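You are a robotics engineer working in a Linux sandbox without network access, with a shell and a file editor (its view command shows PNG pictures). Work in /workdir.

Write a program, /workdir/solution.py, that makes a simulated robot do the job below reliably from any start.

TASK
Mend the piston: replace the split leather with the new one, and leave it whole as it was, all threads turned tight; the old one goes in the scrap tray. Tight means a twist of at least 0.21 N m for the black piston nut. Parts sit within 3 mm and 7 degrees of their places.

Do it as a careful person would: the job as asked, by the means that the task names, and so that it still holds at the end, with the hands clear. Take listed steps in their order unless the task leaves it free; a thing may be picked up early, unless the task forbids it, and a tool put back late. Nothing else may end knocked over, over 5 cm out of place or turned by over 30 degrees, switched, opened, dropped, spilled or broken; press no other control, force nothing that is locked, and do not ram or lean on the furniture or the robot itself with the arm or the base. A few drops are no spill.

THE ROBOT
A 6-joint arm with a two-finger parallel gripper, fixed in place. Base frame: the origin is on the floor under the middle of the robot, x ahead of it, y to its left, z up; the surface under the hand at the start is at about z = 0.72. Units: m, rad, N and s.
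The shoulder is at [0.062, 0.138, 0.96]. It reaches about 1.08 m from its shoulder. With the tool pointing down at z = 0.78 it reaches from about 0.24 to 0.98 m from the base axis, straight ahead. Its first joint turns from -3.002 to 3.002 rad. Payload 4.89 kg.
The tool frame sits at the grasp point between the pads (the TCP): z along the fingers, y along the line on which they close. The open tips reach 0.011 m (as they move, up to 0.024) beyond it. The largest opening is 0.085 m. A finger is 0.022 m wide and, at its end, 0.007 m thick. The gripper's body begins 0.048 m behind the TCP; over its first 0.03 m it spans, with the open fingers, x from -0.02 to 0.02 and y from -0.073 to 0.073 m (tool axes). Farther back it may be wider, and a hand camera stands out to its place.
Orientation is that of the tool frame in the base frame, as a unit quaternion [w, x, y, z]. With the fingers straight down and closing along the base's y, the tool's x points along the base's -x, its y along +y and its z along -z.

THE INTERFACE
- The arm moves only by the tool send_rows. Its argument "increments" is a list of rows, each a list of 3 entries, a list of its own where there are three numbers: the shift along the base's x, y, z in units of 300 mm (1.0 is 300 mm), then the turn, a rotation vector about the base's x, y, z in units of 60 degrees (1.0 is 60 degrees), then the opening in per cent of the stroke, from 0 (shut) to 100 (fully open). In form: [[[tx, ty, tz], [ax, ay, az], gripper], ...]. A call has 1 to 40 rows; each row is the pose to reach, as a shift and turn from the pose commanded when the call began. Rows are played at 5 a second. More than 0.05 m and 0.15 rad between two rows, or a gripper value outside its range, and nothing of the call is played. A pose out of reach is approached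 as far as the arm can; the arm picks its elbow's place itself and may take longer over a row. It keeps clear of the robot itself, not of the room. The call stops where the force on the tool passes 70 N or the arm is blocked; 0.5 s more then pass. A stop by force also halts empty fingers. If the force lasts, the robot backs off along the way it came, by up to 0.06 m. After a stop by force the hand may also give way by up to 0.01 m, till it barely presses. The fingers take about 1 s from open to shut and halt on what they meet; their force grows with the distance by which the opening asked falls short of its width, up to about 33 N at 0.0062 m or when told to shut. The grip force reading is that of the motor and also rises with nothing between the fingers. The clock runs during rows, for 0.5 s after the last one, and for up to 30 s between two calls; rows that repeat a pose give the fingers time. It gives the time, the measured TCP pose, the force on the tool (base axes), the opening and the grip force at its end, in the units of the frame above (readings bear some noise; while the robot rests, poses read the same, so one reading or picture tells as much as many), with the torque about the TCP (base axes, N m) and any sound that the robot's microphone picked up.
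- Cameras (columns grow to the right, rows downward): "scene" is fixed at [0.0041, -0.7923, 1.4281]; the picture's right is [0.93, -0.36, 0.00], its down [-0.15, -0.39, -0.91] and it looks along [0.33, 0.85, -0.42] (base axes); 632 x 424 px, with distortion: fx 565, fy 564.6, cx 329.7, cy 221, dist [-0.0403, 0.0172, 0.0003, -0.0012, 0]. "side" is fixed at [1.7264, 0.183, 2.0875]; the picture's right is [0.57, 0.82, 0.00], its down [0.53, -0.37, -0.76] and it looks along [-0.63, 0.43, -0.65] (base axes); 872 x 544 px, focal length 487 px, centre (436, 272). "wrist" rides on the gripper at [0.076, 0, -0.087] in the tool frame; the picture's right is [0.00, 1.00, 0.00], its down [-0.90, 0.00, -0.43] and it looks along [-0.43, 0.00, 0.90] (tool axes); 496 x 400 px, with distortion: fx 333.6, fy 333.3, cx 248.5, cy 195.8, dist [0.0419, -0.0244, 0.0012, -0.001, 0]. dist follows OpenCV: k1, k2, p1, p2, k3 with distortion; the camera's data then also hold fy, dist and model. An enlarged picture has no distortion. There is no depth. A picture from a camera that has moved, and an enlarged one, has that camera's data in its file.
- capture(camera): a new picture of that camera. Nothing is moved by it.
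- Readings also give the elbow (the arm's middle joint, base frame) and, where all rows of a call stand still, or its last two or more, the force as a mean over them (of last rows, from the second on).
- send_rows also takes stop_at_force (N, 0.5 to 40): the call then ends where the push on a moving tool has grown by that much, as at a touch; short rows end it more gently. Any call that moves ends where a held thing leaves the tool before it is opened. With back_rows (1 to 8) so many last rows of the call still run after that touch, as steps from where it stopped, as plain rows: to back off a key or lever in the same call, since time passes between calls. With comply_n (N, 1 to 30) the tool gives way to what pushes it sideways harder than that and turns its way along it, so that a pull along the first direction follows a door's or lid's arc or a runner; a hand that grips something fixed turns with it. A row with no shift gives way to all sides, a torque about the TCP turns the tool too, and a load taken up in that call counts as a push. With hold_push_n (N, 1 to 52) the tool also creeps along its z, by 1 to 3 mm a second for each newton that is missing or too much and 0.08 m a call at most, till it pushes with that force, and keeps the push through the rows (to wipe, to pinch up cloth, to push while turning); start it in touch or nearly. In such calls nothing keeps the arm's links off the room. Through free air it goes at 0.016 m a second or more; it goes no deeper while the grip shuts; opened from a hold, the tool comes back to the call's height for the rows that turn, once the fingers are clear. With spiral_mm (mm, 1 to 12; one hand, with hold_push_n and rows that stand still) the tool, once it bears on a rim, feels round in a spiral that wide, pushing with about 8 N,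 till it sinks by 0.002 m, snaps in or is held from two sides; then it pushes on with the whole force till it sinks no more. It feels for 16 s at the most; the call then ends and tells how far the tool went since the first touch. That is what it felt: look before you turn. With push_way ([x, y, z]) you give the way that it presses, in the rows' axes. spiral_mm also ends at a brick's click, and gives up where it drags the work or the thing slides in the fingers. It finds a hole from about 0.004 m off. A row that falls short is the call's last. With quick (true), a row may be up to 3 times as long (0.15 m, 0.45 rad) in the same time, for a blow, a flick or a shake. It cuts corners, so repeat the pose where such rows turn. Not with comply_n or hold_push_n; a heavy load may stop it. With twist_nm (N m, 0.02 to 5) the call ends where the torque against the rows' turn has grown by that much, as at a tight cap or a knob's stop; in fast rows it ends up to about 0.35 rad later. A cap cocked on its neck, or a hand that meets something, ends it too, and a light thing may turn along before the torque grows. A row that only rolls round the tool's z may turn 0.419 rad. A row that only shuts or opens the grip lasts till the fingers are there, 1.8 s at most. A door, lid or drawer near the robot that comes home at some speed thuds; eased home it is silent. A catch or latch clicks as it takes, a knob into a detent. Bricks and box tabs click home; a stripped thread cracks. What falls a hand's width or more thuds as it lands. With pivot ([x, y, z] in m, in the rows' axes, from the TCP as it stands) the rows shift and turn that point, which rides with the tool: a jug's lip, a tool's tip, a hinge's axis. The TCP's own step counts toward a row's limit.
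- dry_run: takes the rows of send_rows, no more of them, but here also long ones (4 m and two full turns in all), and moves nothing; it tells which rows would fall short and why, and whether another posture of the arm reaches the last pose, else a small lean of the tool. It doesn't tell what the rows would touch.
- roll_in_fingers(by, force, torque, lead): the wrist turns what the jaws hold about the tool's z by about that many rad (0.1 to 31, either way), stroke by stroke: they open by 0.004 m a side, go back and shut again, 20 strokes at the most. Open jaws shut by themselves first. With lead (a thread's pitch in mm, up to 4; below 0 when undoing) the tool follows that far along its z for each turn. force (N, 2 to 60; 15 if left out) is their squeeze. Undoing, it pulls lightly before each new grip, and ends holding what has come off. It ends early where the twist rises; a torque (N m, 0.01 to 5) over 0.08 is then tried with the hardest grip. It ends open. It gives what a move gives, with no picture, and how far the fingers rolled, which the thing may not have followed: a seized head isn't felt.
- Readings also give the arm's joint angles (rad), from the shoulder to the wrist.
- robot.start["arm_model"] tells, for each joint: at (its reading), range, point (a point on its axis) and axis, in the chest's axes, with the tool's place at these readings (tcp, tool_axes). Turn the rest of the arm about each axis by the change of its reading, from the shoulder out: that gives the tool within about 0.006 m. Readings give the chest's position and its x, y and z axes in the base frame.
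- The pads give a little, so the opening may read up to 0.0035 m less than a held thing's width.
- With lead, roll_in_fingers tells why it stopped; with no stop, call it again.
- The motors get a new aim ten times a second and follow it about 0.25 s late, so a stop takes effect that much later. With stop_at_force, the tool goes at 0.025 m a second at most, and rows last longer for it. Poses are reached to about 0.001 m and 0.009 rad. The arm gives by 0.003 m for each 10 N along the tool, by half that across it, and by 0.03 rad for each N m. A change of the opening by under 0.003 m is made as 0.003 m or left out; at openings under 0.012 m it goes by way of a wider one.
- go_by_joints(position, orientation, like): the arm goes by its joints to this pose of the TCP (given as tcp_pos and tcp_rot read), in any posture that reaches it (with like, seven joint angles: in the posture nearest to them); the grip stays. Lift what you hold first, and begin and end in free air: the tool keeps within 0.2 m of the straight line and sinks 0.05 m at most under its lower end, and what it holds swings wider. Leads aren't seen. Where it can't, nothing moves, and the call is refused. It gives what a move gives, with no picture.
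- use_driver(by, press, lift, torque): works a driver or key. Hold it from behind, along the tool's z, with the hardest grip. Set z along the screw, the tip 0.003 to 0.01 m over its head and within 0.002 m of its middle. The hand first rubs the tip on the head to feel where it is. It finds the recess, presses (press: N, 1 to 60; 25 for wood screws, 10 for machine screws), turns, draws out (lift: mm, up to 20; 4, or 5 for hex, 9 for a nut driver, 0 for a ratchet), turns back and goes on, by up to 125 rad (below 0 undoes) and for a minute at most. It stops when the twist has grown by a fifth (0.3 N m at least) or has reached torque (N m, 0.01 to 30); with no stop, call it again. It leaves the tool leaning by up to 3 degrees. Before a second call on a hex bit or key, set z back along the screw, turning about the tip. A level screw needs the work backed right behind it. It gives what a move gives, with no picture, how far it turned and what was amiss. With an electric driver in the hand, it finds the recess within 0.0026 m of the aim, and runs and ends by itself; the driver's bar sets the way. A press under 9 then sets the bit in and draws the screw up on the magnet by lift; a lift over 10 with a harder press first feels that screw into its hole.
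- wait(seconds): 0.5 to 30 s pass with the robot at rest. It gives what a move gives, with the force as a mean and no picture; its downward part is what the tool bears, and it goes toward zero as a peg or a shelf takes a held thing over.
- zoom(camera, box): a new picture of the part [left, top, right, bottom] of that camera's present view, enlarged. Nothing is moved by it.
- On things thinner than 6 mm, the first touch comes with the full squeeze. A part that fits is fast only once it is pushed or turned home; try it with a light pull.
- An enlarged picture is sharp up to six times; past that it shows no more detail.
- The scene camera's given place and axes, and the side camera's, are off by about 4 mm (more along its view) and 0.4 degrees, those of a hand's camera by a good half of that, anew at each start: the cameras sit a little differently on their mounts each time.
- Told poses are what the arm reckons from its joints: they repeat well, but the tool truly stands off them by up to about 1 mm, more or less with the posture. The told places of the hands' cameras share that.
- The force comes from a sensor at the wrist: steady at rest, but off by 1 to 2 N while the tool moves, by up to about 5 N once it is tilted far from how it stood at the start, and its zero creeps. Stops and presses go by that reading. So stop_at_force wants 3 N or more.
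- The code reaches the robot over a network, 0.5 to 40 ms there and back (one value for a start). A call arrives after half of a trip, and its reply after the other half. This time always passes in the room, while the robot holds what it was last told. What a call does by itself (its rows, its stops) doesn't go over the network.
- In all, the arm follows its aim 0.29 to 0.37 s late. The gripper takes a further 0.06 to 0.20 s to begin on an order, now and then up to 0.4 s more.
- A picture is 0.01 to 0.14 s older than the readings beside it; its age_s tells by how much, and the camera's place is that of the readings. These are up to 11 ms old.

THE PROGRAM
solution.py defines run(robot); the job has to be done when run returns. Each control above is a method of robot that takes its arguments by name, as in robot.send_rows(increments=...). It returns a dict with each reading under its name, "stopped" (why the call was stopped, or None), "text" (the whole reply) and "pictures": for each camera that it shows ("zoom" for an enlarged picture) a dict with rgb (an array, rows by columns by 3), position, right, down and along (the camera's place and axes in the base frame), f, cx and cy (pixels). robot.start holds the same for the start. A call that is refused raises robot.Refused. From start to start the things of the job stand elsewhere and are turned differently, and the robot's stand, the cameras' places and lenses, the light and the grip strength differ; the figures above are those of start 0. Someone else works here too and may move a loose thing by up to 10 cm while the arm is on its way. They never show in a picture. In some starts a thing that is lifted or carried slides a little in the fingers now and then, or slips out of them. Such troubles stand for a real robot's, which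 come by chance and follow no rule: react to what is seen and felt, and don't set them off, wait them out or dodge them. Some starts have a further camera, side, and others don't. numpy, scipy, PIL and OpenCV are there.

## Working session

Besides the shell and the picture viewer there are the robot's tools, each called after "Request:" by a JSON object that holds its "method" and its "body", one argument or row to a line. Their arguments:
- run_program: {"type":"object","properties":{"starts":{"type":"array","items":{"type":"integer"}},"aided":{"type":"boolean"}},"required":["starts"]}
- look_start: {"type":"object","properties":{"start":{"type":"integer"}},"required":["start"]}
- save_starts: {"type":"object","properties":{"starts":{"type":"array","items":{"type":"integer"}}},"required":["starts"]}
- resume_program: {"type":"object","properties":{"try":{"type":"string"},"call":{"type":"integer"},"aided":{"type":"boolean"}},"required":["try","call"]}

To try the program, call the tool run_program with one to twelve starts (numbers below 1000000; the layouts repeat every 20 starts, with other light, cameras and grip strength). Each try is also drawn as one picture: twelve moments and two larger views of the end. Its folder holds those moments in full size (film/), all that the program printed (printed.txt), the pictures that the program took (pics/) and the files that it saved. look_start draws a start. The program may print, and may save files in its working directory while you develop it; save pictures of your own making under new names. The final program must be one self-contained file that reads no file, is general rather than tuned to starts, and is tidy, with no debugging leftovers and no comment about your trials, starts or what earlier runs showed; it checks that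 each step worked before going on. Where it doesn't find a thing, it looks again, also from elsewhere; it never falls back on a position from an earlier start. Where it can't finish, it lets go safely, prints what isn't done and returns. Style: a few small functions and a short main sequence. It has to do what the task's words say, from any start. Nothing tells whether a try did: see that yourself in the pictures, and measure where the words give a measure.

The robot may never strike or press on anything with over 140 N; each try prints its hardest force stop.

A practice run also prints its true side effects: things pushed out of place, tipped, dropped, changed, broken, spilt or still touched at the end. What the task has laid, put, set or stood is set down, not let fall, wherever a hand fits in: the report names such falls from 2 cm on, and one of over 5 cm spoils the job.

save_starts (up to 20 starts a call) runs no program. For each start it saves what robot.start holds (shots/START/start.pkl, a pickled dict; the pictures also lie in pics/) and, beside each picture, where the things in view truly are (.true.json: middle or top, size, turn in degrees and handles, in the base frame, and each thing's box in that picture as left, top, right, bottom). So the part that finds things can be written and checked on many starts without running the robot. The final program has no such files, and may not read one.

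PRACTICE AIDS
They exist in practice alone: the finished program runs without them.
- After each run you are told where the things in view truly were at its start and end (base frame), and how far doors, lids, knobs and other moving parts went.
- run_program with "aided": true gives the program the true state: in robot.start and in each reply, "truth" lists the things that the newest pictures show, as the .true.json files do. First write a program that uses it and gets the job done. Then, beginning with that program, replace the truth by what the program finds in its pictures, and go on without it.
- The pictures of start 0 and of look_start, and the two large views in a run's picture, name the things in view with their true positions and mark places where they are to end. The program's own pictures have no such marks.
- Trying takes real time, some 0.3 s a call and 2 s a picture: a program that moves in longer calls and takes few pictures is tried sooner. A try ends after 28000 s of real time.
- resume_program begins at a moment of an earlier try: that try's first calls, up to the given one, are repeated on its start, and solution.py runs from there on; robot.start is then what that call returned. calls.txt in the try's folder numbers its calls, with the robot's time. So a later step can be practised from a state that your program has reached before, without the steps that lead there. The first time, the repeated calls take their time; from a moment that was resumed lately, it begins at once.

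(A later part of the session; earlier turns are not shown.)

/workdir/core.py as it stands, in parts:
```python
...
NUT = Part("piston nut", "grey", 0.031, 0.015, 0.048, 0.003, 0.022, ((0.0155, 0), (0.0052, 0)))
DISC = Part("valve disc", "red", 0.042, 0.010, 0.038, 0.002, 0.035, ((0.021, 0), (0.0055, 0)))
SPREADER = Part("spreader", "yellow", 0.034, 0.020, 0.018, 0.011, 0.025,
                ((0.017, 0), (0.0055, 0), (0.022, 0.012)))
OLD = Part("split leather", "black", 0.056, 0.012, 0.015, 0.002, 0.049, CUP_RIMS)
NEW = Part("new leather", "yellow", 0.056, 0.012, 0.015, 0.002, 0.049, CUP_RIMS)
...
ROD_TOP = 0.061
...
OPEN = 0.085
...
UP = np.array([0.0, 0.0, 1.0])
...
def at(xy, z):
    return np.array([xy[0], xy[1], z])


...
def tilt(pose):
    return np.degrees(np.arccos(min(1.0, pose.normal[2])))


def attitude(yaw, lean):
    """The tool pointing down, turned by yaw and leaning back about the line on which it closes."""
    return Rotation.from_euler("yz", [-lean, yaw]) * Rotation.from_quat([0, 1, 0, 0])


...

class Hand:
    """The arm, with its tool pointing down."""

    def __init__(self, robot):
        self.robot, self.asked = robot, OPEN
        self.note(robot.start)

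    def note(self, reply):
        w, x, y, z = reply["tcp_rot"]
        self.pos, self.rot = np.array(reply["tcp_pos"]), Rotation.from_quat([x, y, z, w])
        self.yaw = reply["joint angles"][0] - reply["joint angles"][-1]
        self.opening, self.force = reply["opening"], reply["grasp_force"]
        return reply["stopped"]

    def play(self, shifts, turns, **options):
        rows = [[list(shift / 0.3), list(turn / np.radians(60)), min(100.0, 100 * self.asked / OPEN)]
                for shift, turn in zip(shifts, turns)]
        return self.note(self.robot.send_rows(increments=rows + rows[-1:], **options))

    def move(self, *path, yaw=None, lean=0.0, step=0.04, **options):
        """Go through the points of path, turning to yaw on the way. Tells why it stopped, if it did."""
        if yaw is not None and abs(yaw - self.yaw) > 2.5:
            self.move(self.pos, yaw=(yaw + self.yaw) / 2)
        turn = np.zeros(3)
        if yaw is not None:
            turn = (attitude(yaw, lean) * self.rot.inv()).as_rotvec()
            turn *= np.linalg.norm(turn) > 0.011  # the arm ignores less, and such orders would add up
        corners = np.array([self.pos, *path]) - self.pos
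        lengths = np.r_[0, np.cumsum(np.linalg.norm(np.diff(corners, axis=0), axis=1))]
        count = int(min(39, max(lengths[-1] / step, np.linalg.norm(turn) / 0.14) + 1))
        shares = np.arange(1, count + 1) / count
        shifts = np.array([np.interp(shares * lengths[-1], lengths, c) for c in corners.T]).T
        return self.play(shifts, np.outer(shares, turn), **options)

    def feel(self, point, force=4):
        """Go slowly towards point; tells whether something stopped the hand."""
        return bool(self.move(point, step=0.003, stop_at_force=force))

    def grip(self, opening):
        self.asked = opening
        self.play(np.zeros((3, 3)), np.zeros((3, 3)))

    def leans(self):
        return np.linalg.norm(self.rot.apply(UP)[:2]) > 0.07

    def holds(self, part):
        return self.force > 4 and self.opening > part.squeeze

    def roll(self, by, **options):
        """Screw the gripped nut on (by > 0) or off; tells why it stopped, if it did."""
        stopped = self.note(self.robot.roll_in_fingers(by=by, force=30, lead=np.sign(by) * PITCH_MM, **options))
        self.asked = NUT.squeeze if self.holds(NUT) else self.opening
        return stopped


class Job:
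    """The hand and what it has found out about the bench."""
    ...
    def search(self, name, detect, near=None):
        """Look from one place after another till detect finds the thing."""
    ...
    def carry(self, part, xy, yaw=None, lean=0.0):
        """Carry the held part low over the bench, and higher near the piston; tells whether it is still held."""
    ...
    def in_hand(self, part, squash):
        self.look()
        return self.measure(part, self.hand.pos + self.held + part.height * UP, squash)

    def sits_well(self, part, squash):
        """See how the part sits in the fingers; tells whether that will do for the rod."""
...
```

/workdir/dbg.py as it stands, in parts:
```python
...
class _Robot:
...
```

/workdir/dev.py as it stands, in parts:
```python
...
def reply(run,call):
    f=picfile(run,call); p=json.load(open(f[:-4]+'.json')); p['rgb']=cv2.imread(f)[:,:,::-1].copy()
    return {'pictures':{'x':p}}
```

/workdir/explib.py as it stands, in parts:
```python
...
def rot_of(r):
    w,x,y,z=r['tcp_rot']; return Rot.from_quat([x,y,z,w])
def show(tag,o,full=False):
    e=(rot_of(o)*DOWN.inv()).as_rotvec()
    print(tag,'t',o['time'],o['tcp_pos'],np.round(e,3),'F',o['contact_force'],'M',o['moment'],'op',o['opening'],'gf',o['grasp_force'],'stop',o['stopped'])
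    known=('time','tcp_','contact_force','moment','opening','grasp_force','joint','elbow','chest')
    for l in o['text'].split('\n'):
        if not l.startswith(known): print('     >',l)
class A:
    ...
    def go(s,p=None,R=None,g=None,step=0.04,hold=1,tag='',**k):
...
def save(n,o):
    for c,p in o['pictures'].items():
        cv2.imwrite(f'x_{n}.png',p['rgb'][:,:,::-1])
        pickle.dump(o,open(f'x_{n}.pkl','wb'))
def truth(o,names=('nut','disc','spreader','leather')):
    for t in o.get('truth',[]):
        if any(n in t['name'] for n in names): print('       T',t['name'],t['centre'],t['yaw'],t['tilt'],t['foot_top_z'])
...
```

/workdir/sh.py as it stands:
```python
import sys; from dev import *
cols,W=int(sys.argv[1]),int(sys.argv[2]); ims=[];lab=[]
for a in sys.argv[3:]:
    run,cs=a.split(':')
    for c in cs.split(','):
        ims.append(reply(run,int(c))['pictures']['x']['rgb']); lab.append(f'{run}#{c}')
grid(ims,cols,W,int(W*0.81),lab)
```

View /workdir/start0/pics/000_wrist.png

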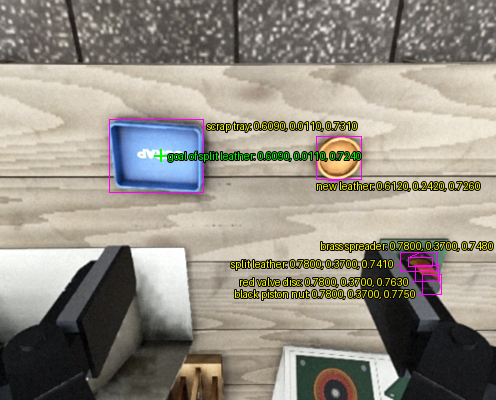

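```bash
cd /workdir && cat explib.py && sed -n 250,266p runs/013_start1/calls.txt | cut -c1-200; for s in 10 18; do grep -n "slip_on new" runs/013_start$s/log.txt; done
```

```text
import numpy as np, pickle, cv2
from scipy.spatial.transform import Rotation as Rot
DOWN = Rot.from_quat([0,1,0,0])
def rot_of(r):
    w,x,y,z=r['tcp_rot']; return Rot.from_quat([x,y,z,w])
def show(tag,o,full=False):
    e=(rot_of(o)*DOWN.inv()).as_rotvec()
    print(tag,'t',o['time'],o['tcp_pos'],np.round(e,3),'F',o['contact_force'],'M',o['moment'],'op',o['opening'],'gf',o['grasp_force'],'stop',o['stopped'])
    known=('time','tcp_','contact_force','moment','opening','grasp_force','joint','elbow','chest')
    for l in o['text'].split('\n'):
        if not l.startswith(known): print('     >',l)
class A:
    def __init__(s,robot):
        s.r=robot; s.sync(robot.start); s.g=min(100,robot.start['opening']/0.00085)
    def sync(s,o):
        s.p=np.array(o['tcp_pos']); s.R=rot_of(o)
    def go(s,p=None,R=None,g=None,step=0.04,hold=1,tag='',**k):
        p=s.p if p is None else p
        R=s.R if R is None else R
        g=s.g if g is None else g
        d=np.array(p)-s.p; w=(R*s.R.inv()).as_rotvec()
        n=int(max(1,np.ceil(np.linalg.norm(d)/step),np.ceil(np.linalg.norm(w)/0.13)))
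        rows=[[list(d*i/n/0.3),list(w*i/n/np.radians(60)),g] for i in range(1,n+1)]
        rows+= [rows[-1]]*hold
        o=s.r.send_rows(increments=rows,**k)
        s.p=np.array(p,float); s.R=R; s.g=g
        show(f'{tag} go{np.round(p,4)}',o)
        if o['stopped']: s.sync(o)
        s.o=o
        return o
def save(n,o):
    for c,p in o['pictures'].items():
        cv2.imwrite(f'x_{n}.png',p['rgb'][:,:,::-1])
        pickle.dump(o,open(f'x_{n}.pkl','wb'))
def truth(o,names=('nut','disc','spreader','leather')):
    for t in o.get('truth',[]):
        if any(n in t['name'] for n in names): print('       T',t['name'],t['centre'],t['yaw'],t['tilt'],t['foot_top_z'])
def yaw(a): return Rot.from_rotvec([0,0,a])*DOWN
250 509.0 s send_rows
251 509.1 s capture
252 509.1 s zoom
253 510.2 s send_rows
254 511.6 s send_rows
255 512.9 s send_rows
256 514.0 s send_rows
257 514.1 s capture
258 514.1 s zoom
259 515.3 s send_rows
260 516.7 s send_rows
261 539.4 s roll_in_fingers
262 541.9 s send_rows
263 543.2 s send_rows
264 544.5 s send_rows
265 546.9 s send_rows
266 548.4 s send_rows
233:    >slip_on new leather 0.015 
264:    >slip_on new leather 0.015 
341:    >slip_on new leather 0.015 
235:    >slip_on new leather 0.015 
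268:    >slip_on new leather 0.015 
345:    >slip_on new leather 0.015 
```

```bash
cd /workdir && cat > ins.py <<'E'
import sys,re,glob,numpy as np
vec=lambda l,k:np.array([float(x) for x in re.split('[ ,]+',l.split(k+'=[')[1].split(']')[0].strip())])
for d in sorted(glob.glob(f'runs/{sys.argv[1]}_start*')):
    L=open(d+'/log.txt').read().split('\n')
    ax=[l for l in L if '<calibrate' in l][0]; ax=np.array([float(x) for x in ax.split('axis [')[1].split(']')[0].split()])
    on=False; out=[]
    for i,l in enumerate(L):
        s=l.strip()
        if s.startswith('>slip_on'): on=True; name=s.split()[2]
        if s.startswith('<slip_on'): on=False
        if not on: continue
        if s.startswith('#') and ' p=' in s:
            p=vec(s,' p')
            if 'stop_at_force' in s:
                foot=p[2]+held[2]-.72
                out.append(f"{name[:4]} {np.round((p0[:2]+held[:2]-ax)*1e3,1)} foot={foot*1e3:.1f} F={vec(s,' F')} op={re.search(r'op=(\S+)',s).group(1)}")
            p0=p
        if s.startswith('fit'):
            h={'nut':.015,'disc':.010,'leather':.012}.get(name,.020)
            held=vec(s,'top')-p0-[0,0,h]
    print(d[5:]); 
    for o in out:
        if len(sys.argv)<3 or o.startswith(sys.argv[2]): print('   ',o)
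E
python ins.py 013 nut
```

```text
Traceback (most recent call last):
  File "/workdir/ins.py", line 20, in <module>
    held=vec(s,'top')-p0-[0,0,h]
                      ^^
NameError: name 'p0' is not defined
```

```bash
cd /workdir && sed -i 's/on=False; out=\[\]/on=False; out=[]; p0=np.zeros(3)/' ins.py && python ins.py 013 nut; python ins.py 013 lea
```

```text
013_start1
    nut [0.3 0.2] foot=61.2 F=[0.3 0.2 0.3] op=0.0304
    nut [0.3 0.1] foot=58.6 F=[-2.1 -0.7 -1.3] op=0.0304
013_start10
    nut [-0.6  0.8] foot=57.4 F=[0.1 0.4 1.2] op=0.0308
013_start11
    nut [0.2 0.5] foot=57.3 F=[ 0.3 -0.8  0.3] op=0.0307
013_start14
    nut [-0.1 -0.4] foot=57.6 F=[-0.3 -0.3  0.4] op=0.0308
013_start15
    nut [ 0.  -0.8] foot=57.4 F=[0.3 0.1 0.4] op=0.0307
013_start17
    nut [-0.1  0.7] foot=56.9 F=[-1.   0.5  0.8] op=0.0307
013_start18
    nut [ 0.4 -0.1] foot=56.3 F=[0.1 0.2 1.9] op=0.03
013_start2
    nut [-0.4 -0.3] foot=58.3 F=[-0.8  0.   0.9] op=0.0308
013_start3
    nut [-0.7  0.9] foot=57.5 F=[0.6 0.1 0.3] op=0.0308
013_start4
    nut [-0.3 -0.7] foot=56.8 F=[ 0.3 -0.2  0.7] op=0.0308
013_start5
    nut [-0.3  0. ] foot=57.2 F=[-0.9  0.9  1.5] op=0.0307
013_start6
    nut [ 0.1 -0.4] foot=58.2 F=[0.1 0.3 1.7] op=0.0308
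013_start1
    leat [0.6 0.9] foot=60.5 F=[-0.1 -0.2  0.6] op=0.0521
    leat [1.  0.2] foot=60.8 F=[-0.3 -0.1  0.3] op=0.0521
    leat [-0.5  0.3] foot=15.2 F=[0.3 0.  1. ] op=0.0521
013_start10
    leat [0.2 0.5] foot=60.0 F=[ 0.3 -0.1  0.2] op=0.0508
    leat [ 1.  -0.1] foot=60.4 F=[-0.4  0.3  0.3] op=0.0508
    leat [-1.3 -0.1] foot=59.6 F=[ 1.1  0.2 -0.3] op=0.0508
    leat [2.6 0.4] foot=60.7 F=[-0.1 -0.2  1.3] op=0.0508
    leat [-2.  -0.3] foot=61.0 F=[0.  0.2 0.8] op=0.0508
    leat [ 0.8 -0.4] foot=14.8 F=[0.5 0.4 2. ] op=0.0508
013_start11
    leat [-0.2  0.3] foot=14.1 F=[-0.3 -0.5  0.9] op=0.0508
013_start14
    leat [0.5 0.3] foot=14.9 F=[-0.3  0.2  1. ] op=0.0515
013_start15
    leat [-0.1  0.2] foot=14.9 F=[-0.1  0.6  0.3] op=0.0519
013_start17
    leat [0.1 0.9] foot=14.9 F=[-0.6 -0.2  0.8] op=0.052
013_start18
    leat [1.3 0. ] foot=59.6 F=[0.2 0.3 0.6] op=0.0519
    leat [ 1.5 -0.4] foot=59.7 F=[0.2 0.1 1.2] op=0.0519
    leat [-0.8  0.1] foot=59.7 F=[ 0.8 -0.3  0.5] op=0.0519
    leat [ 1.8 -0.1] foot=60.8 F=[0.3 0.6 1.2] op=0.0519
    leat [-1.6 -0.6] foot=60.6 F=[0.3 0.1 1.7] op=0.0519
    leat [0.5 0.4] foot=14.6 F=[0.3 0.3 1.2] op=0.0519
013_start2
    leat [ 0.2 -0.2] foot=15.2 F=[-1.5  0.4  0.1] op=0.0516
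013_start3
    leat [0.2 1.2] foot=14.5 F=[0.2 0.3 0.6] op=0.0529
013_start4
    leat [0.4 0.3] foot=14.7 F=[ 0.6 -0.5  0.8] op=0.0511
013_start5
    leat [ 0.4 -0.2] foot=14.9 F=[0.2 0.  0.2] op=0.0521
013_start6
    leat [-0.3 -0.5] foot=15.3 F=[ 0.9 -0.2  1.8] op=0.0517
```

```bash
cd /workdir && cat explib.py - > solution.py <<'E'

def run(robot):
    a=A(robot); a.g=100*0.022/0.085
    show('start',robot.start); truth(robot.start,('nut','piston'))
    p0=a.p.copy()
    def pic(n):
        o=robot.zoom(camera='wrist',box=[150,170,345,365]); save(n,o); truth(o,('nut',))
    pic('a')
    for dx,dy in [(-1,0),(-2,0),(-3,0),(-4,0),(-1.5,0),(-1.5,1.5),(-1.5,2.5),(-1.5,0),(-1.5,-1.5),(-1.5,-2.5),(-1.5,0),(0,0),(1,0)]:
        a.go(p0+[dx*1e-3,dy*1e-3,0],hold=3,tag=f'{dx},{dy}')
    pic('b')
E
```

```text
(no output)
```

Request:
{"method": "resume_program", "body": {
  "try": "013_start1",
  "call": 260,
  "aided": true
}}

```text
start 1: the program ran to its end; ended at 537 s after 15 calls; force stops 0; side effects: pp nut is still touched; picture: runs/014_start1/film.png
truly, at the start (base frame, m): new leather middle [0.738, 0.199, 0.726], turned 83.0 degrees; brass spreader middle [0.68, 0.32, 0.748], turned -90.0 degrees; red valve disc middle [0.68, 0.32, 0.763], turned -90.0 degrees; black piston nut middle [0.68, 0.32, 0.775], turned -90.0 degrees; split leather middle [0.68, 0.32, 0.741], turned -90.0 degrees; scrap top [0.472, 0.039, 0.724], turned -88.0 degrees; scrap tray middle [0.472, 0.039, 0.731], turned -88.0 degrees
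truly, at the end (base frame, m): new leather middle [0.68, 0.32, 0.741], turned 84.0 degrees; brass spreader middle [0.68, 0.32, 0.748], turned -90.0 degrees; red valve disc middle [0.681, 0.32, 0.763], turned -110.0 degrees; black piston nut middle [0.681, 0.32, 0.787], turned 70.0 degrees; split leather middle [0.471, 0.04, 0.73], turned -87.0 degrees; scrap top [0.472, 0.039, 0.724], turned -88.0 degrees; blue dripper middle [0.674, 0.542, 0.743], turned -90.0 degrees; blue dripper middle [0.718, 0.542, 0.743], turned -90.0 degrees; red dripper middle [0.762, 0.542, 0.743], turned -90.0 degrees; red dripper middle [0.674, 0.588, 0.743], turned -90.0 degrees; green dripper middle [0.718, 0.588, 0.743], turned -90.0 degrees; pump piston leaflet middle [0.989, 0.33, 0.853], turned -90.0 degrees; red dripper middle [0.806, 0.588, 0.743], turned -90.0 degrees; scrap tray middle [0.472, 0.039, 0.731], turned -88.0 degrees; wire guard middle [0.965, -0.012, 0.771], turned 180.0 degrees
0.2, -0.2] M [-0.04, 0.08, 0.01] op 0.0304 gf 42.1 stop None
     > mean force: [0.39, 0.12, -0.26]
-2,0 go[0.6794 0.3202 0.8048] t 519.8 [0.6803, 0.3203, 0.8076] [-0.006  0.004  0.   ] F [0.6, 0.2, -0.3] M [-0.04, 0.1, 0.0] op 0.0304 gf 42.7 stop None
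     > mean force: [0.66, 0.12, -0.22]
-3,0 go[0.6784 0.3202 0.8048] t 521.4 [0.6798, 0.3199, 0.8081] [-0.006  0.     0.   ] F [2.8, 0.6, 1.4] M [-0.03, 0.0, -0.02] op 0.0304 gf 42.5 stop None
     > mean force: [2.76, 0.56, 1.17]
-4,0 go[0.6774 0.3202 0.8048] t 522.9 [0.6782, 0.3196, 0.8081] [-0.006  0.002  0.   ] F [1.1, -0.3, 3.3] M [0.07, 0.04, -0.02] op 0.0304 gf 42.5 stop None
     > mean force: [1.84, 0.07, 3.03]
-1.5,0 go[0.6799 0.3202 0.8048] t 524.4 [0.6807, 0.3202, 0.8074] [-0.004  0.004  0.   ] F [0.0, 0.0, -0.1] M [-0.01, 0.03, 0.02] op 0.0304 gf 42.5 stop None
     > mean force: [0.01, 0.08, 0.7]
-1.5,1.5 go[0.6799 0.3217 0.8048] t 525.9 [0.6806, 0.3209, 0.8074] [-0.008  0.002  0.   ] F [0.5, -2.6, 0.1] M [-0.06, 0.0, 0.01] op 0.0304 gf 42.8 stop None
     > mean force: [0.52, -2.23, 0.03]
-1.5,2.5 go[0.6799 0.3227 0.8048] t 527.4 [0.6805, 0.321, 0.8074] [-0.01   0.002  0.   ] F [0.7, -4.6, 0.0] M [-0.07, 0.01, 0.01] op 0.0304 gf 42.1 stop None
     > mean force: [0.7, -4.41, -0.08]
-1.5,0 go[0.6799 0.3202 0.8048] t 529.0 [0.6803, 0.3203, 0.8071] [-0.006  0.002  0.   ] F [1.6, 0.5, -0.1] M [-0.02, 0.04, 0.01] op 0.0304 gf 42.7 stop None
     > mean force: [1.46, 0.11, -0.15]
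-1.5,-1.5 go[0.6799 0.3187 0.8048] t 530.5 [0.6807, 0.3195, 0.807] [-0.002  0.004  0.   ] F [0.6, 2.4, -0.3] M [0.11, 0.08, 0.02] op 0.0304 gf 42.1 stop None
     > mean force: [0.73, 2.33, -0.28]
-1.5,-2.5 go[0.6799 0.3177 0.8048] t 532.0 [0.6806, 0.3194, 0.8071] [0.002 0.002 0.002] F [2.5, 6.3, -2.3] M [0.2, -0.01, 0.0] op 0.0304 gf 42.7 stop None
     > mean force: [2.52, 6.09, -2.21]
-1.5,0 go[0.6799 0.3202 0.8048] t 533.5 [0.6806, 0.3196, 0.8072] [-0.004  0.004  0.   ] F [0.5, 0.6, 0.1] M [0.03, 0.09, 0.0] op 0.0304 gf 42.6 stop None
     > mean force: [0.46, 0.99, 0.03]
0,0 go[0.6814 0.3202 0.8048] t 535.0 [0.6816, 0.3199, 0.807] [-0.004  0.006  0.   ] F [-1.8, 0.4, 0.4] M [-0.01, 0.07, -0.01] op 0.0304 gf 42.3 stop None
     > mean force: [-1.15, 0.28, 0.35]
1,0 go[0.6824 0.3202 0.8048] t 536.6 [0.6817, 0.3199, 0.807] [-0.008  0.008  0.   ] F [-4.3, -0.4, 0.7] M [-0.06, 0.14, -0.01] op 0.0304 gf 42.3 stop None
     > mean force: [-4.11, -0.56, 0.87]
       T black piston nut [0.681, 0.32, 0.787] 70.0 0 [0.78, 0.795]
```

```bash
cd /workdir && cat explib.py - > solution.py <<'E'

def run(robot):
    C=np.array(robot.start['tcp_pos']); R=rot_of(robot.start)
    def go(d,n=1,hold=1,w=(0,0,0),**k):
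        nonlocal C,R
        d=np.array(d,float)*1e-3; w=np.array(w,float)
        rows=[[list(d*i/n/0.3),list(w*i/n/np.radians(60)),100] for i in range(1,n+1)]
        o=robot.send_rows(increments=rows+rows[-1:]*hold,**k)
        C=C+d; R=Rot.from_rotvec(w)*R
        print(d*1e3,n,hold,k or '','E',np.round((o['tcp_pos']-C)*1e3,1),np.round((rot_of(o)*R.inv()).as_rotvec()*1e3))
    go((140,190,-220),10)
    go((0,0,0))
    go((0,0,-5)); go((0,0,-10),4,stop_at_force=4); go((0,0,15),2)
    go((-120,0,-20),6); go((0,0,30),4); go((120,0,0),6); go((0,0,-4)); go((0.5,0.5,-4)); go((0,0,-10),4,stop_at_force=4)
    go((0,0,10),2); go((0.5,0,0)); go((0,0,-10),4,stop_at_force=4)
    go((0,0,10),2); go((0,-0.5,0)); go((0,0,-10),4,stop_at_force=4)
    go((0,0,10),2); go((0,-60,0),3); go((0,60,0),3); go((0,0,-3));go((0,0,-3));go((0,0,-3))
    go((0,0,50),2); go((0,0,0),8,w=(0,0,1)); go((0,0,0),8,w=(0,0,-1)); go((0,0,-50),2); go((0,0,-5),2,stop_at_force=4)
    go((0,0,0),1,3)
    for i in range(4):
        go((0,0,8),1); go((0.3,0.3,-4),1); go((0,0,-4),2,stop_at_force=4)
E
```

```text
(no output)
```

Request:
{"method": "run_program", "body": {
  "starts": [1],
  "aided": true
}}

```text
start 1: the program ran to its end; ended at 59 s after 41 calls; force stops 0; side effects: none; picture: runs/015_start1/film.png
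truly, at the start (base frame, m): new leather middle [0.738, 0.199, 0.726], turned 83.0 degrees; brass spreader middle [0.68, 0.32, 0.748], turned -90.0 degrees; red valve disc middle [0.68, 0.32, 0.763], turned -90.0 degrees; black piston nut middle [0.68, 0.32, 0.775], turned -90.0 degrees; split leather middle [0.68, 0.32, 0.741], turned -90.0 degrees; scrap top [0.472, 0.039, 0.724], turned -88.0 degrees; scrap tray middle [0.472, 0.039, 0.731], turned -88.0 degrees
truly, at the end (base frame, m): new leather middle [0.738, 0.199, 0.726], turned 83.0 degrees; brass spreader middle [0.68, 0.32, 0.748], turned -90.0 degrees; red valve disc middle [0.68, 0.32, 0.763], turned -90.0 degrees; black piston nut middle [0.68, 0.32, 0.775], turned -90.0 degrees; split leather middle [0.68, 0.32, 0.741], turned -90.0 degrees; scrap top [0.472, 0.039, 0.724], turned -88.0 degrees; blue dripper middle [0.674, 0.542, 0.743], turned -90.0 degrees; blue dripper middle [0.718, 0.542, 0.743], turned -90.0 degrees; red dripper middle [0.762, 0.542, 0.743], turned -90.0 degrees; red dripper middle [0.674, 0.588, 0.743], turned -90.0 degrees; green dripper middle [0.718, 0.588, 0.743], turned -90.0 degrees; red dripper middle [0.806, 0.588, 0.743], turned -90.0 degrees; pump piston leaflet middle [0.989, 0.33, 0.853], turned -90.0 degrees; scrap tray middle [0.472, 0.039, 0.731], turned -88.0 degrees; wire guard middle [0.965, -0.012, 0.771], turned 180.0 degrees
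[ 140.  190. -220.] 10 1  E [ 0.2  0.3 -0.1] [0. 2. 0.]
[0. 0. 0.] 1 1  E [0.2 0.  0.1] [0. 0. 0.]
[ 0.  0. -5.] 1 1  E [0.4 0.  0. ] [0. 0. 0.]
[  0.   0. -10.] 4 1 {'stop_at_force': 4} E [0.3 0.1 0.2] [0. 0. 0.]
[ 0.  0. 15.] 2 1  E [-0.2  0.2  0.2] [0. 0. 0.]
[-120.    0.  -20.] 6 1  E [-0.2  0.3  0.1] [0. 0. 0.]
[ 0.  0. 30.] 4 1  E [-0.2  0.1  0. ] [0. 0. 0.]
[120.   0.   0.] 6 1  E [-0.2  0.2  0.3] [0. 2. 0.]
[ 0.  0. -4.] 1 1  E [-0.4  0.1  0.2] [0. 0. 0.]
[ 0.5  0.5 -4. ] 1 1  E [0.2 0.1 0.2] [0. 0. 0.]
[  0.   0. -10.] 4 1 {'stop_at_force': 4} E [ 0.6 -0.1 -0.1] [0. 2. 0.]
[ 0.  0. 10.] 2 1  E [0.5 0.2 0.1] [0. 0. 0.]
[0.5 0.  0. ] 1 1  E [0.  0.2 0. ] [0. 0. 0.]
[  0.   0. -10.] 4 1 {'stop_at_force': 4} E [0.1 0.1 0.3] [0. 0. 0.]
[ 0.  0. 10.] 2 1  E [0.1 0.2 0. ] [0. 0. 0.]
[ 0.  -0.5  0. ] 1 1  E [ 0.1  0.7 -0.2] [0. 0. 0.]
[  0.   0. -10.] 4 1 {'stop_at_force': 4} E [-0.1  0.4  0.4] [0. 0. 0.]
[ 0.  0. 10.] 2 1  E [0.  0.3 0.5] [0. 0. 0.]
[  0. -60.   0.] 3 1  E [0.3 0.5 0.2] [0. 0. 0.]
[ 0. 60.  0.] 3 1  E [-0.4  0.3  0.4] [0. 2. 0.]
[ 0.  0. -3.] 1 1  E [0.  0.3 0.2] [0. 0. 0.]
[ 0.  0. -3.] 1 1  E [-0.2  0.1  0.2] [0. 0. 0.]
[ 0.  0. -3.] 1 1  E [-0.1  0.2  0.1] [0. 0. 0.]
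[ 0.  0. 50.] 2 1  E [0.  0.2 0.2] [0. 0. 0.]
[0. 0. 0.] 8 1  E [0.  0.3 0.1] [-1. -1.  3.]
[0. 0. 0.] 8 1  E [0.  0.4 0.1] [-0. -0.  2.]
[  0.   0. -50.] 2 1  E [ 0.   0.6 -0.2] [-0. -0.  2.]
[ 0.  0. -5.] 2 1 {'stop_at_force': 4} E [0.1 0.4 0.3] [-0. -0.  2.]
[0. 0. 0.] 1 3  E [0.  0.4 0.3] [-0. -0.  2.]
[0. 0. 8.] 1 1  E [-0.1  0.5  0.3] [-0. -0.  2.]
[ 0.3  0.3 -4. ] 1 1  E [-0.5  0.4  0.2] [-0. -0.  2.]
[ 0.  0. -4.] 2 1 {'stop_at_force': 4} E [-0.1 -0.1  0.6] [-0. -0.  2.]
[0. 0. 8.] 1 1  E [-0.1 -0.3  0.1] [-0. -0.  2.]
[ 0.3  0.3 -4. ] 1 1  E [0.  0.6 0. ] [-0. -0.  2.]
[ 0.  0. -4.] 2 1 {'stop_at_force': 4} E [0.1 0.5 0.1] [-0. -0.  2.]
[0. 0. 8.] 1 1  E [0.3 0.6 0.4] [-0. -0.  2.]
[ 0.3  0.3 -4. ] 1 1  E [-0.4  0.1  0.3] [-0. -0.  2.]
[ 0.  0. -4.] 2 1 {'stop_at_force': 4} E [-0.2  0.3  0.6] [-0. -0.  2.]
[0. 0. 8.] 1 1  E [-0.2  0.4 -0.1] [-0. -0.  2.]
[ 0.3  0.3 -4. ] 1 1  E [-0.6 -0.1  0. ] [-0. -0.  2.]
[ 0.  0. -4.] 2 1 {'stop_at_force': 4} E [-0.5 -0.1  0.7] [-0. -0.  2.]
```

```bash
cd /workdir && cat > mkexp.py <<'E'
"""mkexp.py RUN CALL body.py : solution.py = core + dbg + a Job restored from the log + body(job, part)"""
import sys,re,numpy as np
run,call,body=sys.argv[1],int(sys.argv[2]),sys.argv[3]
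L=open(f'runs/{run}/log.txt').read().split('\n')
num=lambda s:[float(x) for x in re.split('[ ,]+',s.strip())]
c=[l for l in L if '<calibrate' in l][0]
shift=num(c.split('shift [')[1].split(']')[0]); axis=num(c.split('axis [')[1].split(']')[0]); bench=float(c.split('bench')[1])
pos=None; n=0; guess=None
for l in L:
    m=re.search(r'#(\d+) ',l)
    if m: n=int(m.group(1))
    if ' p=[' in l and m: pos=num(l.split(' p=[')[1].split(']')[0])
    if n>call and l.strip().startswith('fit'):
        guess=num(l.split('guess=[')[1].split(']')[0]); name=l.strip()[4:].split(' guess')[0]; break
src=open('core.py').read()+open('dbg.py').read()+open(body).read()+f'''

def run(robot):
    job = Job(_Robot(robot))
    job.shift, job.axis, job.bench = np.array({shift})/1e3, np.array({axis}), {bench}
    part = [p for p in (NUT, DISC, SPREADER, OLD, NEW) if p.name == "{name}"][0]
    job.held = np.array({guess}) - np.array({pos}) - part.height * UP
    job.hand.asked = part.squeeze if job.hand.force > 4 else job.hand.opening
    job.hand.aim = job.hand.pos.copy()
    body(job, part)
'''
open('solution.py','w').write(src); print(name,guess,pos)
E
python ins.py 013 dis; python ins.py 013 spr; grep -n -A4 ">slip_on" runs/013_start10/log.txt | grep -v "zoom\|fit" | cut -c1-120
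```

```text
013_start1
    disc [-0.4  0.2] foot=38.7 F=[0.5 0.2 1.3] op=0.0393
013_start10
    disc [0.8 0.5] foot=60.0 F=[-0.4  0.3  0.2] op=0.0388
    disc [1.3 0.1] foot=60.4 F=[-0.1  0.2  1. ] op=0.0388
    disc [-1.1  0.4] foot=37.3 F=[0.5 0.1 1.8] op=0.0417
013_start11
    disc [ 0.2 -0.1] foot=38.2 F=[ 0.1 -1.8  0.9] op=0.0393
013_start14
    disc [0.1 0.5] foot=38.0 F=[-0.3  0.6  1. ] op=0.0403
013_start15
    disc [-0.1  0.4] foot=60.7 F=[0.3 0.3 0. ] op=0.0389
    disc [0.5 0.3] foot=60.5 F=[ 0.1  0.8 -0.8] op=0.0403
    disc [-0.5 -0.3] foot=38.0 F=[-0.1  0.6  0.4] op=0.0403
013_start17
    disc [0.6 0.6] foot=37.6 F=[-0.5 -0.6  0.3] op=0.0391
013_start18
    disc [0.7 0.2] foot=37.0 F=[0.1 0.  1.5] op=0.0417
013_start2
    disc [0.  0.4] foot=38.4 F=[-0.1  0.5  1.7] op=0.0392
013_start3
    disc [ 0.1 -0.1] foot=37.2 F=[-0.5  0.2 -0.1] op=0.0392
013_start4
    disc [ 0.4 -0. ] foot=36.9 F=[ 0.2 -0.4  0.3] op=0.042
013_start5
    disc [ 0.2 -0.9] foot=38.4 F=[-0.5  1.1  0.6] op=0.0393
013_start6
    disc [0.9 0.4] foot=60.3 F=[0.2 0.5 1. ] op=0.0395
    disc [0.9 0. ] foot=60.6 F=[0.1 0.6 1.1] op=0.0395
    disc [-0.6  0. ] foot=49.5 F=[0.  0.5 0.4] op=0.042
    disc [-1.1  0. ] foot=47.6 F=[0.3 0.2 1.7] op=0.042
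    disc [-0.7  0.4] foot=38.4 F=[-0.6  0.2  1.7] op=0.0405
013_start1
013_start10
013_start11
013_start14
013_start15
013_start17
013_start18
013_start2
013_start3
013_start4
013_start5
013_start6
233:    >slip_on new leather 0.015 
234-    <slip_on False
235-    >park new leather 
236-      >set_down new leather [0.4873 0.3434 0.72  ] 
237-        #130 send_rows6  t=372 p=[0.7513, 0.1019, 0.7756] yaw=-0.46 lean=[ 0.435 -0.254] F=[-0.2, 0.0, 0.2] Mz=0.04 
--
264:    >slip_on new leather 0.015 
265-      #146 capture 
268-      #148 send_rows6  t=396 p=[0.4973, 0.3381, 0.7728] yaw=0.00 lean=[0. 0.] F=[0.2, 0.3, -0.1] Mz=-0.01 op=0.0508 
--
341:    >slip_on new leather 0.015 
342-      #192 capture 
345-      #194 send_rows6  t=441 p=[0.4871, 0.3431, 0.7733] yaw=0.00 lean=[0.002 0.   ] F=[-0.1, 0.1, -0.3] Mz=-0.01 op=
--
389:    >slip_on spreader 0.018 
390-      #218 capture 
393-      #220 send_rows6  t=471 p=[0.5484, 0.4545, 0.7854] yaw=-0.52 lean=[ 0.002 -0.001] F=[-0.2, 0.5, -1.9] Mz=-0.01 
--
435:    >slip_on valve disc 0.038 
436-      #242 capture 
439-      #244 send_rows6  t=496 p=[0.5613, 0.2896, 0.7761] yaw=-0.01 lean=[-0.    -0.002] F=[-0.1, 0.4, 0.2] Mz=-0.01 o
--
499:    >slip_on piston nut 0.056999999999999995 
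500-      #278 capture 
503-      #280 send_rows6  t=529 p=[0.5601, 0.3706, 0.7783] yaw=-0.01 lean=[ 0.002 -0.002] F=[-0.4, 0.1, -0.6] Mz=-0.01 
```

```bash
cd /workdir && cat > b1.py <<'E'

def body(job, part):
    hand = job.hand
    g = job.in_hand(part, None)
    job.carry(part, job.axis, 0.0)
    print("sits", job.sits_well(part, g.squash), job.held)
    for off in [(1.5, 0), (0, 1.5), (-1.5, 0), (0, -1.5), (2, 2), (0, 0)]:
        mouth = at(job.axis + np.array(off) / 1e3, job.bench + ROD_TOP) - job.held
        hand.move(mouth + 0.003 * UP)
        o = job.robot.send_rows(increments=[[[0, 0, 0], [0, 0, 0], 100 * hand.asked / OPEN]] * 2, hold_push_n=6, spiral_mm=4)
        hand.note(o)
        print(off, "t", o["time"], "foot", round((hand.pos[2] + job.held[2] - job.bench) * 1e3, 1), "xy", (hand.pos + job.held)[:2] - job.axis, o["contact_force"], o["opening"], o["text"].split("\n")[-1])
        hand.move(at(hand.pos, mouth[2] + 0.008), step=0.006)
        p = job.in_hand(part, g.squash)
        print("    in hand", p and (np.round((p.top - hand.pos - job.held - part.height * UP) * 1e3, 1), round(tilt(p), 1)), hand.opening)
E
python mkexp.py 013_start10 145 b1.py
```

```text
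new leather [0.4977, 0.3379, 0.732] [0.4977, 0.3379, 0.7413]
```

Request:
{"method": "resume_program", "body": {
  "try": "013_start10",
  "call": 145,
  "aided": true
}}

```text
start 10: the program ran to its end; ended at 487 s after 36 calls; force stops 0; side effects: pp leather is still touched; picture: runs/016_start10/film.png
truly, at the start (base frame, m): new leather middle [0.761, 0.097, 0.726], turned -167.0 degrees; brass spreader middle [0.68, 0.37, 0.748], turned -90.0 degrees; red valve disc middle [0.68, 0.37, 0.763], turned -90.0 degrees; black piston nut middle [0.68, 0.37, 0.775], turned -90.0 degrees; split leather middle [0.68, 0.37, 0.741], turned -90.0 degrees; scrap top [0.519, 0.045, 0.724], turned -85.0 degrees
truly, at the end (base frame, m): new leather middle [0.68, 0.371, 0.806], turned -164.0 degrees; red valve disc middle [0.561, 0.291, 0.725], turned -83.0 degrees; black piston nut middle [0.56, 0.371, 0.727], turned 58.0 degrees; split leather middle [0.517, 0.045, 0.73], turned -84.0 degrees; scrap top [0.519, 0.045, 0.724], turned -85.0 degrees; red dripper middle [0.762, 0.592, 0.743], turned -90.0 degrees; pump piston leaflet middle [1.019, 0.413, 0.853], turned -82.0 degrees; scrap tray middle [0.519, 0.045, 0.731], turned -85.0 degrees; short wall middle [0.965, 0.066, 0.771], turned 180.0 degrees; wire guard middle [0.965, 0.038, 0.771], turned 180.0 degrees
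sits True [-0.0002 -0.     -0.0213]
(1.5, 0) t 407.0 foot 13.9 xy [0.0005 0.0004] [-0.4, 0.7, 1.8] 0.0508 stopped in row 2: it sank and bears again, or is held from two sides; the commanded pose is now the measured one
    in hand (array([-0.2,  0. ,  0.9]), np.float64(0.2)) 0.0508
(0, 1.5) t 418.0 foot 13.1 xy [0.0007 0.0005] [0.0, 0.3, 1.5] 0.0508 stopped in row 2: it sank and bears again, or is held from two sides; the commanded pose is now the measured one
    in hand (array([-0.4,  0. ,  1.8]), np.float64(0.4)) 0.0508
(-1.5, 0) t 443.6 foot 4.8 xy [0.0016 0.0006] [-4.7, -5.0, 8.4] 0.0503 chest axes: [[1.0, 0.0, 0.0003], [0.0, 1.0, 0.0002], [-0.0003, -0.0002, 1.0]]
    in hand (array([ 7.1, -0.2, -0.3]), np.float64(0.6)) 0.0508
(0, -1.5) t 455.5 foot 4.6 xy [ 0.0009 -0.    ] [0.1, 0.3, 1.9] 0.0508 stopped in row 2: it sank and bears again, or is held from two sides; the commanded pose is now the measured one
    in hand (array([ 7.2, -0.3,  0.4]), np.float64(0.5)) 0.0508
(2, 2) t 469.1 foot 4.2 xy [ 0.0009 -0.0001] [0.3, 0.4, 1.7] 0.0508 stopped in row 2: it sank and bears again, or is held from two sides; the commanded pose is now the measured one
    in hand (array([ 7.1, -0.4,  0.3]), np.float64(0.6)) 0.0508
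(0, 0) t 483.5 foot 4.3 xy [0.0019 0.0003] [-0.1, -0.9, 1.6] 0.0508 stopped in row 2: it sank and bears again, or is held from two sides; the commanded pose is now the measured one
    in hand (array([ 6.9, -0.2,  0.5]), np.float64(0.4)) 0.0508
```

```bash
cd /workdir && for s in 1 2 3 4 5 6 10 11 14 15 17 18; do awk -v s=$s '/>slip_on/{n=$2; f=1} f&&/^ *fit/&&!g{match($0,/sq=[-0-9.]+/); q=substr($0,RSTART,RLENGTH); g=1} f&&g&&/ op=/{match($0,/op=[0-9.]+ gf=[0-9.]+/); printf "%s %s %s | ", substr(n,1,3), q, substr($0,RSTART,RLENGTH); f=0; g=0} /<slip_on/{f=0;g=0} END{print ""}' runs/013_start$s/log.txt; done; python sh.py 4 400 013_start10:147,151,243,247
```

```text
new sq=0.073 op=0.0521 gf=10.2 | spr sq=0.006 op=0.034 gf=35.0 | val sq=0.048 op=0.0376 gf=9.2 | pis sq=0.000 op=0.0307 gf=43.2 | 
new sq=0.061 op=0.0516 gf=11.4 | spr sq=0.007 op=0.034 gf=28.5 | val sq=0.057 op=0.0372 gf=11.6 | pis sq=0.007 op=0.0308 gf=29.3 | 
new sq=0.053 op=0.0529 gf=9.6 | spr sq=0.007 op=0.0328 gf=25.6 | val sq=0.032 op=0.0381 gf=7.6 | pis sq=0.003 op=0.0308 gf=28.3 | 
new sq=0.072 op=0.0511 gf=12.3 | spr sq=0.002 op=0.034 gf=28.9 | val sq=0.075 op=0.0388 gf=17.8 | pis sq=-0.003 op=0.0308 gf=29.2 | 
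new sq=0.064 op=0.0521 gf=9.7 | spr sq=0.011 op=0.034 gf=29.6 | val sq=0.046 op=0.0376 gf=11.8 | pis sq=0.003 op=0.0307 gf=30.8 | 
new sq=0.055 op=0.0521 gf=8.0 | spr sq=0.006 op=0.034 gf=29.0 | val sq=0.059 op=0.0395 gf=13.9 | val sq=0.050 op=0.0388 gf=9.9 | pis sq=0.010 op=0.0308 gf=28.7 | 
new sq=0.061 op=0.0508 gf=10.1 | new sq=0.055 op=0.0508 gf=10.0 | spr sq=0.000 op=0.0316 gf=40.3 | val sq=0.063 op=0.0388 gf=20.8 | pis sq=0.004 op=0.0308 gf=40.2 | 
new sq=0.051 op=0.0508 gf=8.9 | spr sq=0.002 op=0.0335 gf=34.8 | val sq=0.049 op=0.0375 gf=11.2 | pis sq=0.000 op=0.0307 gf=35.5 | 
new sq=0.055 op=0.0515 gf=6.8 | spr sq=0.001 op=0.0339 gf=28.2 | val sq=0.047 op=0.0389 gf=11.4 | pis sq=0.002 op=0.0308 gf=34.2 | 
new sq=0.067 op=0.0519 gf=11.1 | spr sq=0.001 op=0.0316 gf=29.4 | val sq=0.062 op=0.0389 gf=15.2 | val sq=0.047 op=0.0383 gf=11.9 | pis sq=-0.001 op=0.0307 gf=33.8 | 
new sq=0.063 op=0.052 gf=11.5 | spr sq=0.004 op=0.034 gf=34.4 | val sq=0.039 op=0.0376 gf=10.3 | pis sq=0.001 op=0.0307 gf=41.8 | 
new sq=0.067 op=0.0519 gf=13.1 | new sq=0.061 op=0.0519 gf=11.3 | spr sq=0.002 op=0.0312 gf=32.9 | val sq=0.052 op=0.0394 gf=17.3 | pis sq=-0.007 op=0.0304 gf=32.1 | 
```

View /tmp/m.png

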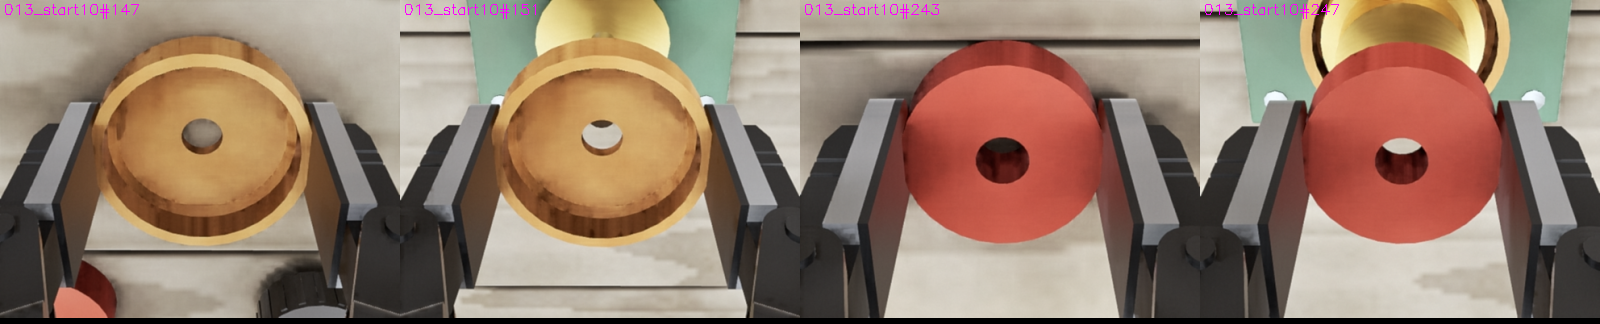

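```bash
cd /workdir && python - <<'E'
s=open('core.py').read()
a=s.index('class Hand:'); b=s.index('    def grip(self, opening):')
s=s[:a]+'''class Hand:
    """The arm, with its tool pointing down. aim and aim_rot follow the commanded pose, from which rows count."""

    def __init__(self, robot):
        self.robot, self.asked = robot, OPEN
        self.note(robot.start)
        self.aim, self.aim_rot = self.pos, self.rot

    def note(self, reply):
        w, x, y, z = reply["tcp_rot"]
        self.pos, self.rot = np.array(reply["tcp_pos"]), Rotation.from_quat([x, y, z, w])
        self.yaw = reply["joint angles"][0] - reply["joint angles"][-1]
        self.opening, self.force, self.load = reply["opening"], reply["grasp_force"], np.array(reply["contact_force"])
        return reply["stopped"]

    def settle(self):
        """Let the arm come to rest after a call that has moved its commanded pose."""
        self.note(self.robot.wait(seconds=0.5))
        self.aim, self.aim_rot = self.pos, self.rot

    def play(self, shifts, turns, **options):
        rows = [[list(shift / 0.3), list(turn / np.radians(60)), min(100.0, 100 * self.asked / OPEN)]
                for shift, turn in zip(shifts, turns)]
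        stopped = self.note(self.robot.send_rows(increments=rows + rows[-1:], **options))
        self.aim, self.aim_rot = self.aim + shifts[-1], Rotation.from_rotvec(turns[-1]) * self.aim_rot
        miss, turn_miss = self.pos - self.aim, (self.rot * self.aim_rot.inv()).as_rotvec()
        if stopped or np.linalg.norm(miss) > 0.005:
            self.settle()
        elif np.linalg.norm(self.load) < 2:  # a free arm rests scattered round its commanded pose
            self.aim, self.aim_rot = self.aim + 0.25 * miss, Rotation.from_rotvec(0.25 * turn_miss) * self.aim_rot
        return stopped

    def move(self, *path, yaw=None, lean=0.0, step=0.04, **options):
        """Go through the points of path, turning to yaw on the way. Tells why it stopped, if it did."""
        if yaw is not None and abs(yaw - self.yaw) > 2.5:
            self.move(self.pos, yaw=(yaw + self.yaw) / 2)
        turn = np.zeros(3) if yaw is None else (attitude(yaw, lean) * self.aim_rot.inv()).as_rotvec()
        corners = np.array([self.aim, *path]) - self.aim
        lengths = np.r_[0, np.cumsum(np.linalg.norm(np.diff(corners, axis=0), axis=1))]
        count = int(min(39, max(lengths[-1] / step, np.linalg.norm(turn) / 0.14) + 1))
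        shares = np.arange(1, count + 1) / count
        shifts = np.array([np.interp(shares * lengths[-1], lengths, c) for c in corners.T]).T
        return self.play(shifts, np.outer(shares, turn), **options)

    def feel(self, point, force=4):
        """Go slowly towards point; tells whether something stopped the hand."""
        return bool(self.move(point, step=0.003, stop_at_force=force))

'''+s[b:]
s=s.replace('''        self.asked = NUT.squeeze if self.holds(NUT) else self.opening
        return stopped''','''        self.settle()
        self.asked = NUT.squeeze if self.holds(NUT) else self.opening
        return stopped''')
open('core.py','w').write(s)
E
cat > b2.py <<'E'

def body(job, part):
    hand = job.hand
    g = job.in_hand(part, None)
    job.carry(part, job.axis, 0.0)
    print("sits", job.sits_well(part, g.squash), job.held)
    out = []
    for oy in (0, 0.6, -0.6, 1.2, -1.2):
      for ox in (0, 0.6, -0.6, 1.2, -1.2):
        mouth = at(job.axis + np.array([ox, oy]) / 1e3, job.bench + ROD_TOP) - job.held
        hand.move(at(hand.aim, mouth[2] + 0.003), mouth + 0.003 * UP, step=0.003)
        f0 = hand.load
        p0 = hand.pos
        hand.move(mouth - 0.002 * UP, step=0.001)
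        print((ox, oy), np.round((p0 + job.held - at(job.axis, 0))[:2] * 1e3, 1), np.round((hand.pos + job.held - at(job.axis, job.bench + ROD_TOP)) * 1e3, 1), np.round(hand.load - f0, 1), hand.opening, "BLOCK" if (hand.load - f0)[2] > 2 else "")
      hand.move(at(hand.aim, mouth[2] + 0.008), step=0.006)
      p = job.in_hand(part, g.squash)
      print("    in hand", p and (np.round((p.top - hand.pos - job.held - part.height * UP) * 1e3, 1), round(tilt(p), 1)), hand.opening)
E
python mkexp.py 013_start10 145 b2.py
```

```text
new leather [0.4977, 0.3379, 0.732] [0.4977, 0.3379, 0.7413]
```

Request:
{"method": "resume_program", "body": {
  "try": "013_start10",
  "call": 145,
  "aided": true
}}

```text
start 10: the program ran to its end; ended at 490 s after 71 calls; force stops 0; side effects: pp leather is still touched; picture: runs/017_start10/film.png
truly, at the start (base frame, m): new leather middle [0.761, 0.097, 0.726], turned -167.0 degrees; brass spreader middle [0.68, 0.37, 0.748], turned -90.0 degrees; red valve disc middle [0.68, 0.37, 0.763], turned -90.0 degrees; black piston nut middle [0.68, 0.37, 0.775], turned -90.0 degrees; split leather middle [0.68, 0.37, 0.741], turned -90.0 degrees; scrap top [0.519, 0.045, 0.724], turned -85.0 degrees
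truly, at the end (base frame, m): new leather middle [0.679, 0.368, 0.795], turned -165.0 degrees; brass spreader middle [0.549, 0.455, 0.73], turned -90.0 degrees; red valve disc middle [0.561, 0.291, 0.725], turned -83.0 degrees; black piston nut middle [0.56, 0.371, 0.727], turned 58.0 degrees; split leather middle [0.517, 0.045, 0.73], turned -84.0 degrees; scrap top [0.519, 0.045, 0.724], turned -85.0 degrees; red dripper middle [0.762, 0.592, 0.743], turned -90.0 degrees; pump piston leaflet middle [1.019, 0.413, 0.853], turned -82.0 degrees; scrap tray middle [0.519, 0.045, 0.731], turned -85.0 degrees; short wall middle [0.965, 0.066, 0.771], turned 180.0 degrees; wire guard middle [0.965, 0.038, 0.771], turned 180.0 degrees
sits True [-0.0004 -0.0002 -0.0213]
(0, 0) [-0.1  0.7] [-0.   0.6 -0.5] [-0.5 -1.4  2.8] 0.0508 BLOCK
(0.6, 0) [0.5 0.1] [ 0.4  0.1 -2.5] [-0.5  0.   0.3] 0.0508 
(-0.6, 0) [-0.6  0.7] [-0.6  0.5 -2.5] [ 0.2 -0.6  0.6] 0.0508 
(1.2, 0) [ 1.3 -0.6] [ 1.8 -0.   0. ] [-0.8 -0.1  4.7] 0.0508 BLOCK
(-1.2, 0) [-1.3 -0.1] [-1.  -0.  -1.5] [ 0.7 -0.5  0.2] 0.0508 
    in hand (array([-0.1, -0.2,  0. ]), np.float64(0.2)) 0.0508
(0, 0.6) [-0.6  0.9] [-0.   0.3 -1.9] [ 0.4 -1.  -0.1] 0.0508 
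(0.6, 0.6) [0.8 1.4] [ 0.6  1.2 -0.2] [-0.6 -0.2  5.3] 0.0508 BLOCK
(-0.6, 0.6) [-0.1  0.3] [-0.7  0.6 -0.9] [ 0.2 -0.6  2.4] 0.0508 BLOCK
(1.2, 0.6) [0.9 0.7] [ 1.   0.9 -0.2] [-1.  -0.3  5.3] 0.0508 BLOCK
(-1.2, 0.6) [-0.3  0.6] [-0.6  0.8 -0.8] [ 0.3 -0.3  2.5] 0.0508 BLOCK
    in hand (array([ 0.2,  0.4, -0.5]), np.float64(0.2)) 0.0508
(0, -0.6) [-0.4 -0.6] [-0.5 -0.5 -1.7] [-0.1 -0.4  0.2] 0.0508 
(0.6, -0.6) [ 0.6 -0.3] [ 0.3 -0.5 -2.2] [-0.2  0.9  0.6] 0.0508 
(-0.6, -0.6) [-0.4 -0.6] [-0.5 -0.5 -2. ] [ 0.  -0.5 -0.4] 0.0508 
(1.2, -0.6) [ 1.7 -0.4] [ 1.6 -0.4 -0.1] [-0.8 -0.6  4.8] 0.0508 BLOCK
(-1.2, -0.6) [-1.  -0.2] [-1.1 -0.3 -2.1] [-0.3  0.4 -0.2] 0.0508 
    in hand (array([ 0.2,  0.2, -0.1]), np.float64(0.2)) 0.0508
(0, 1.2) [-0.3  0.7] [ 0.2  0.6 -0.7] [-1.1 -0.8  3.9] 0.0508 BLOCK
(0.6, 1.2) [0.6 1.1] [ 0.8  1.3 -0.5] [-0.7 -0.3  4.4] 0.0508 BLOCK
(-0.6, 1.2) [-0.9  0.9] [-0.4  0.6 -0.8] [-1.1 -1.6  3.8] 0.0508 BLOCK
(1.2, 1.2) [0.9 1. ] [ 1.   1.1 -0.3] [-0.7 -0.1  3.2] 0.0508 BLOCK
(-1.2, 1.2) [-0.9  1.2] [-0.9  1.3 -0.3] [-0.5 -0.2  3.8] 0.0508 BLOCK
    in hand (array([0.1, 0.6, 0.1]), np.float64(0.2)) 0.0508
(0, -1.2) [ 0.7 -1.3] [ 0.6 -0.8 -1. ] [-0.9  0.6  3.8] 0.0508 BLOCK
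(0.6, -1.2) [ 0.6 -1.5] [ 0.6 -1.2 -0.3] [-0.6 -0.4  5.4] 0.0508 BLOCK
(-0.6, -1.2) [-0.6 -1. ] [-0.7 -0.7 -2.2] [-0.3  0.7  0.3] 0.0508 
(1.2, -1.2) [ 1.6 -0.9] [ 1.2 -1.3 -0.2] [-0.6 -0.8  4.8] 0.0508 BLOCK
(-1.2, -1.2) [-1.2 -0.9] [-1.  -0.7 -0.9] [1.4 2.4 2.2] 0.0508 BLOCK
    in hand (array([0.2, 0.4, 0. ]), np.float64(0.3)) 0.0508
```

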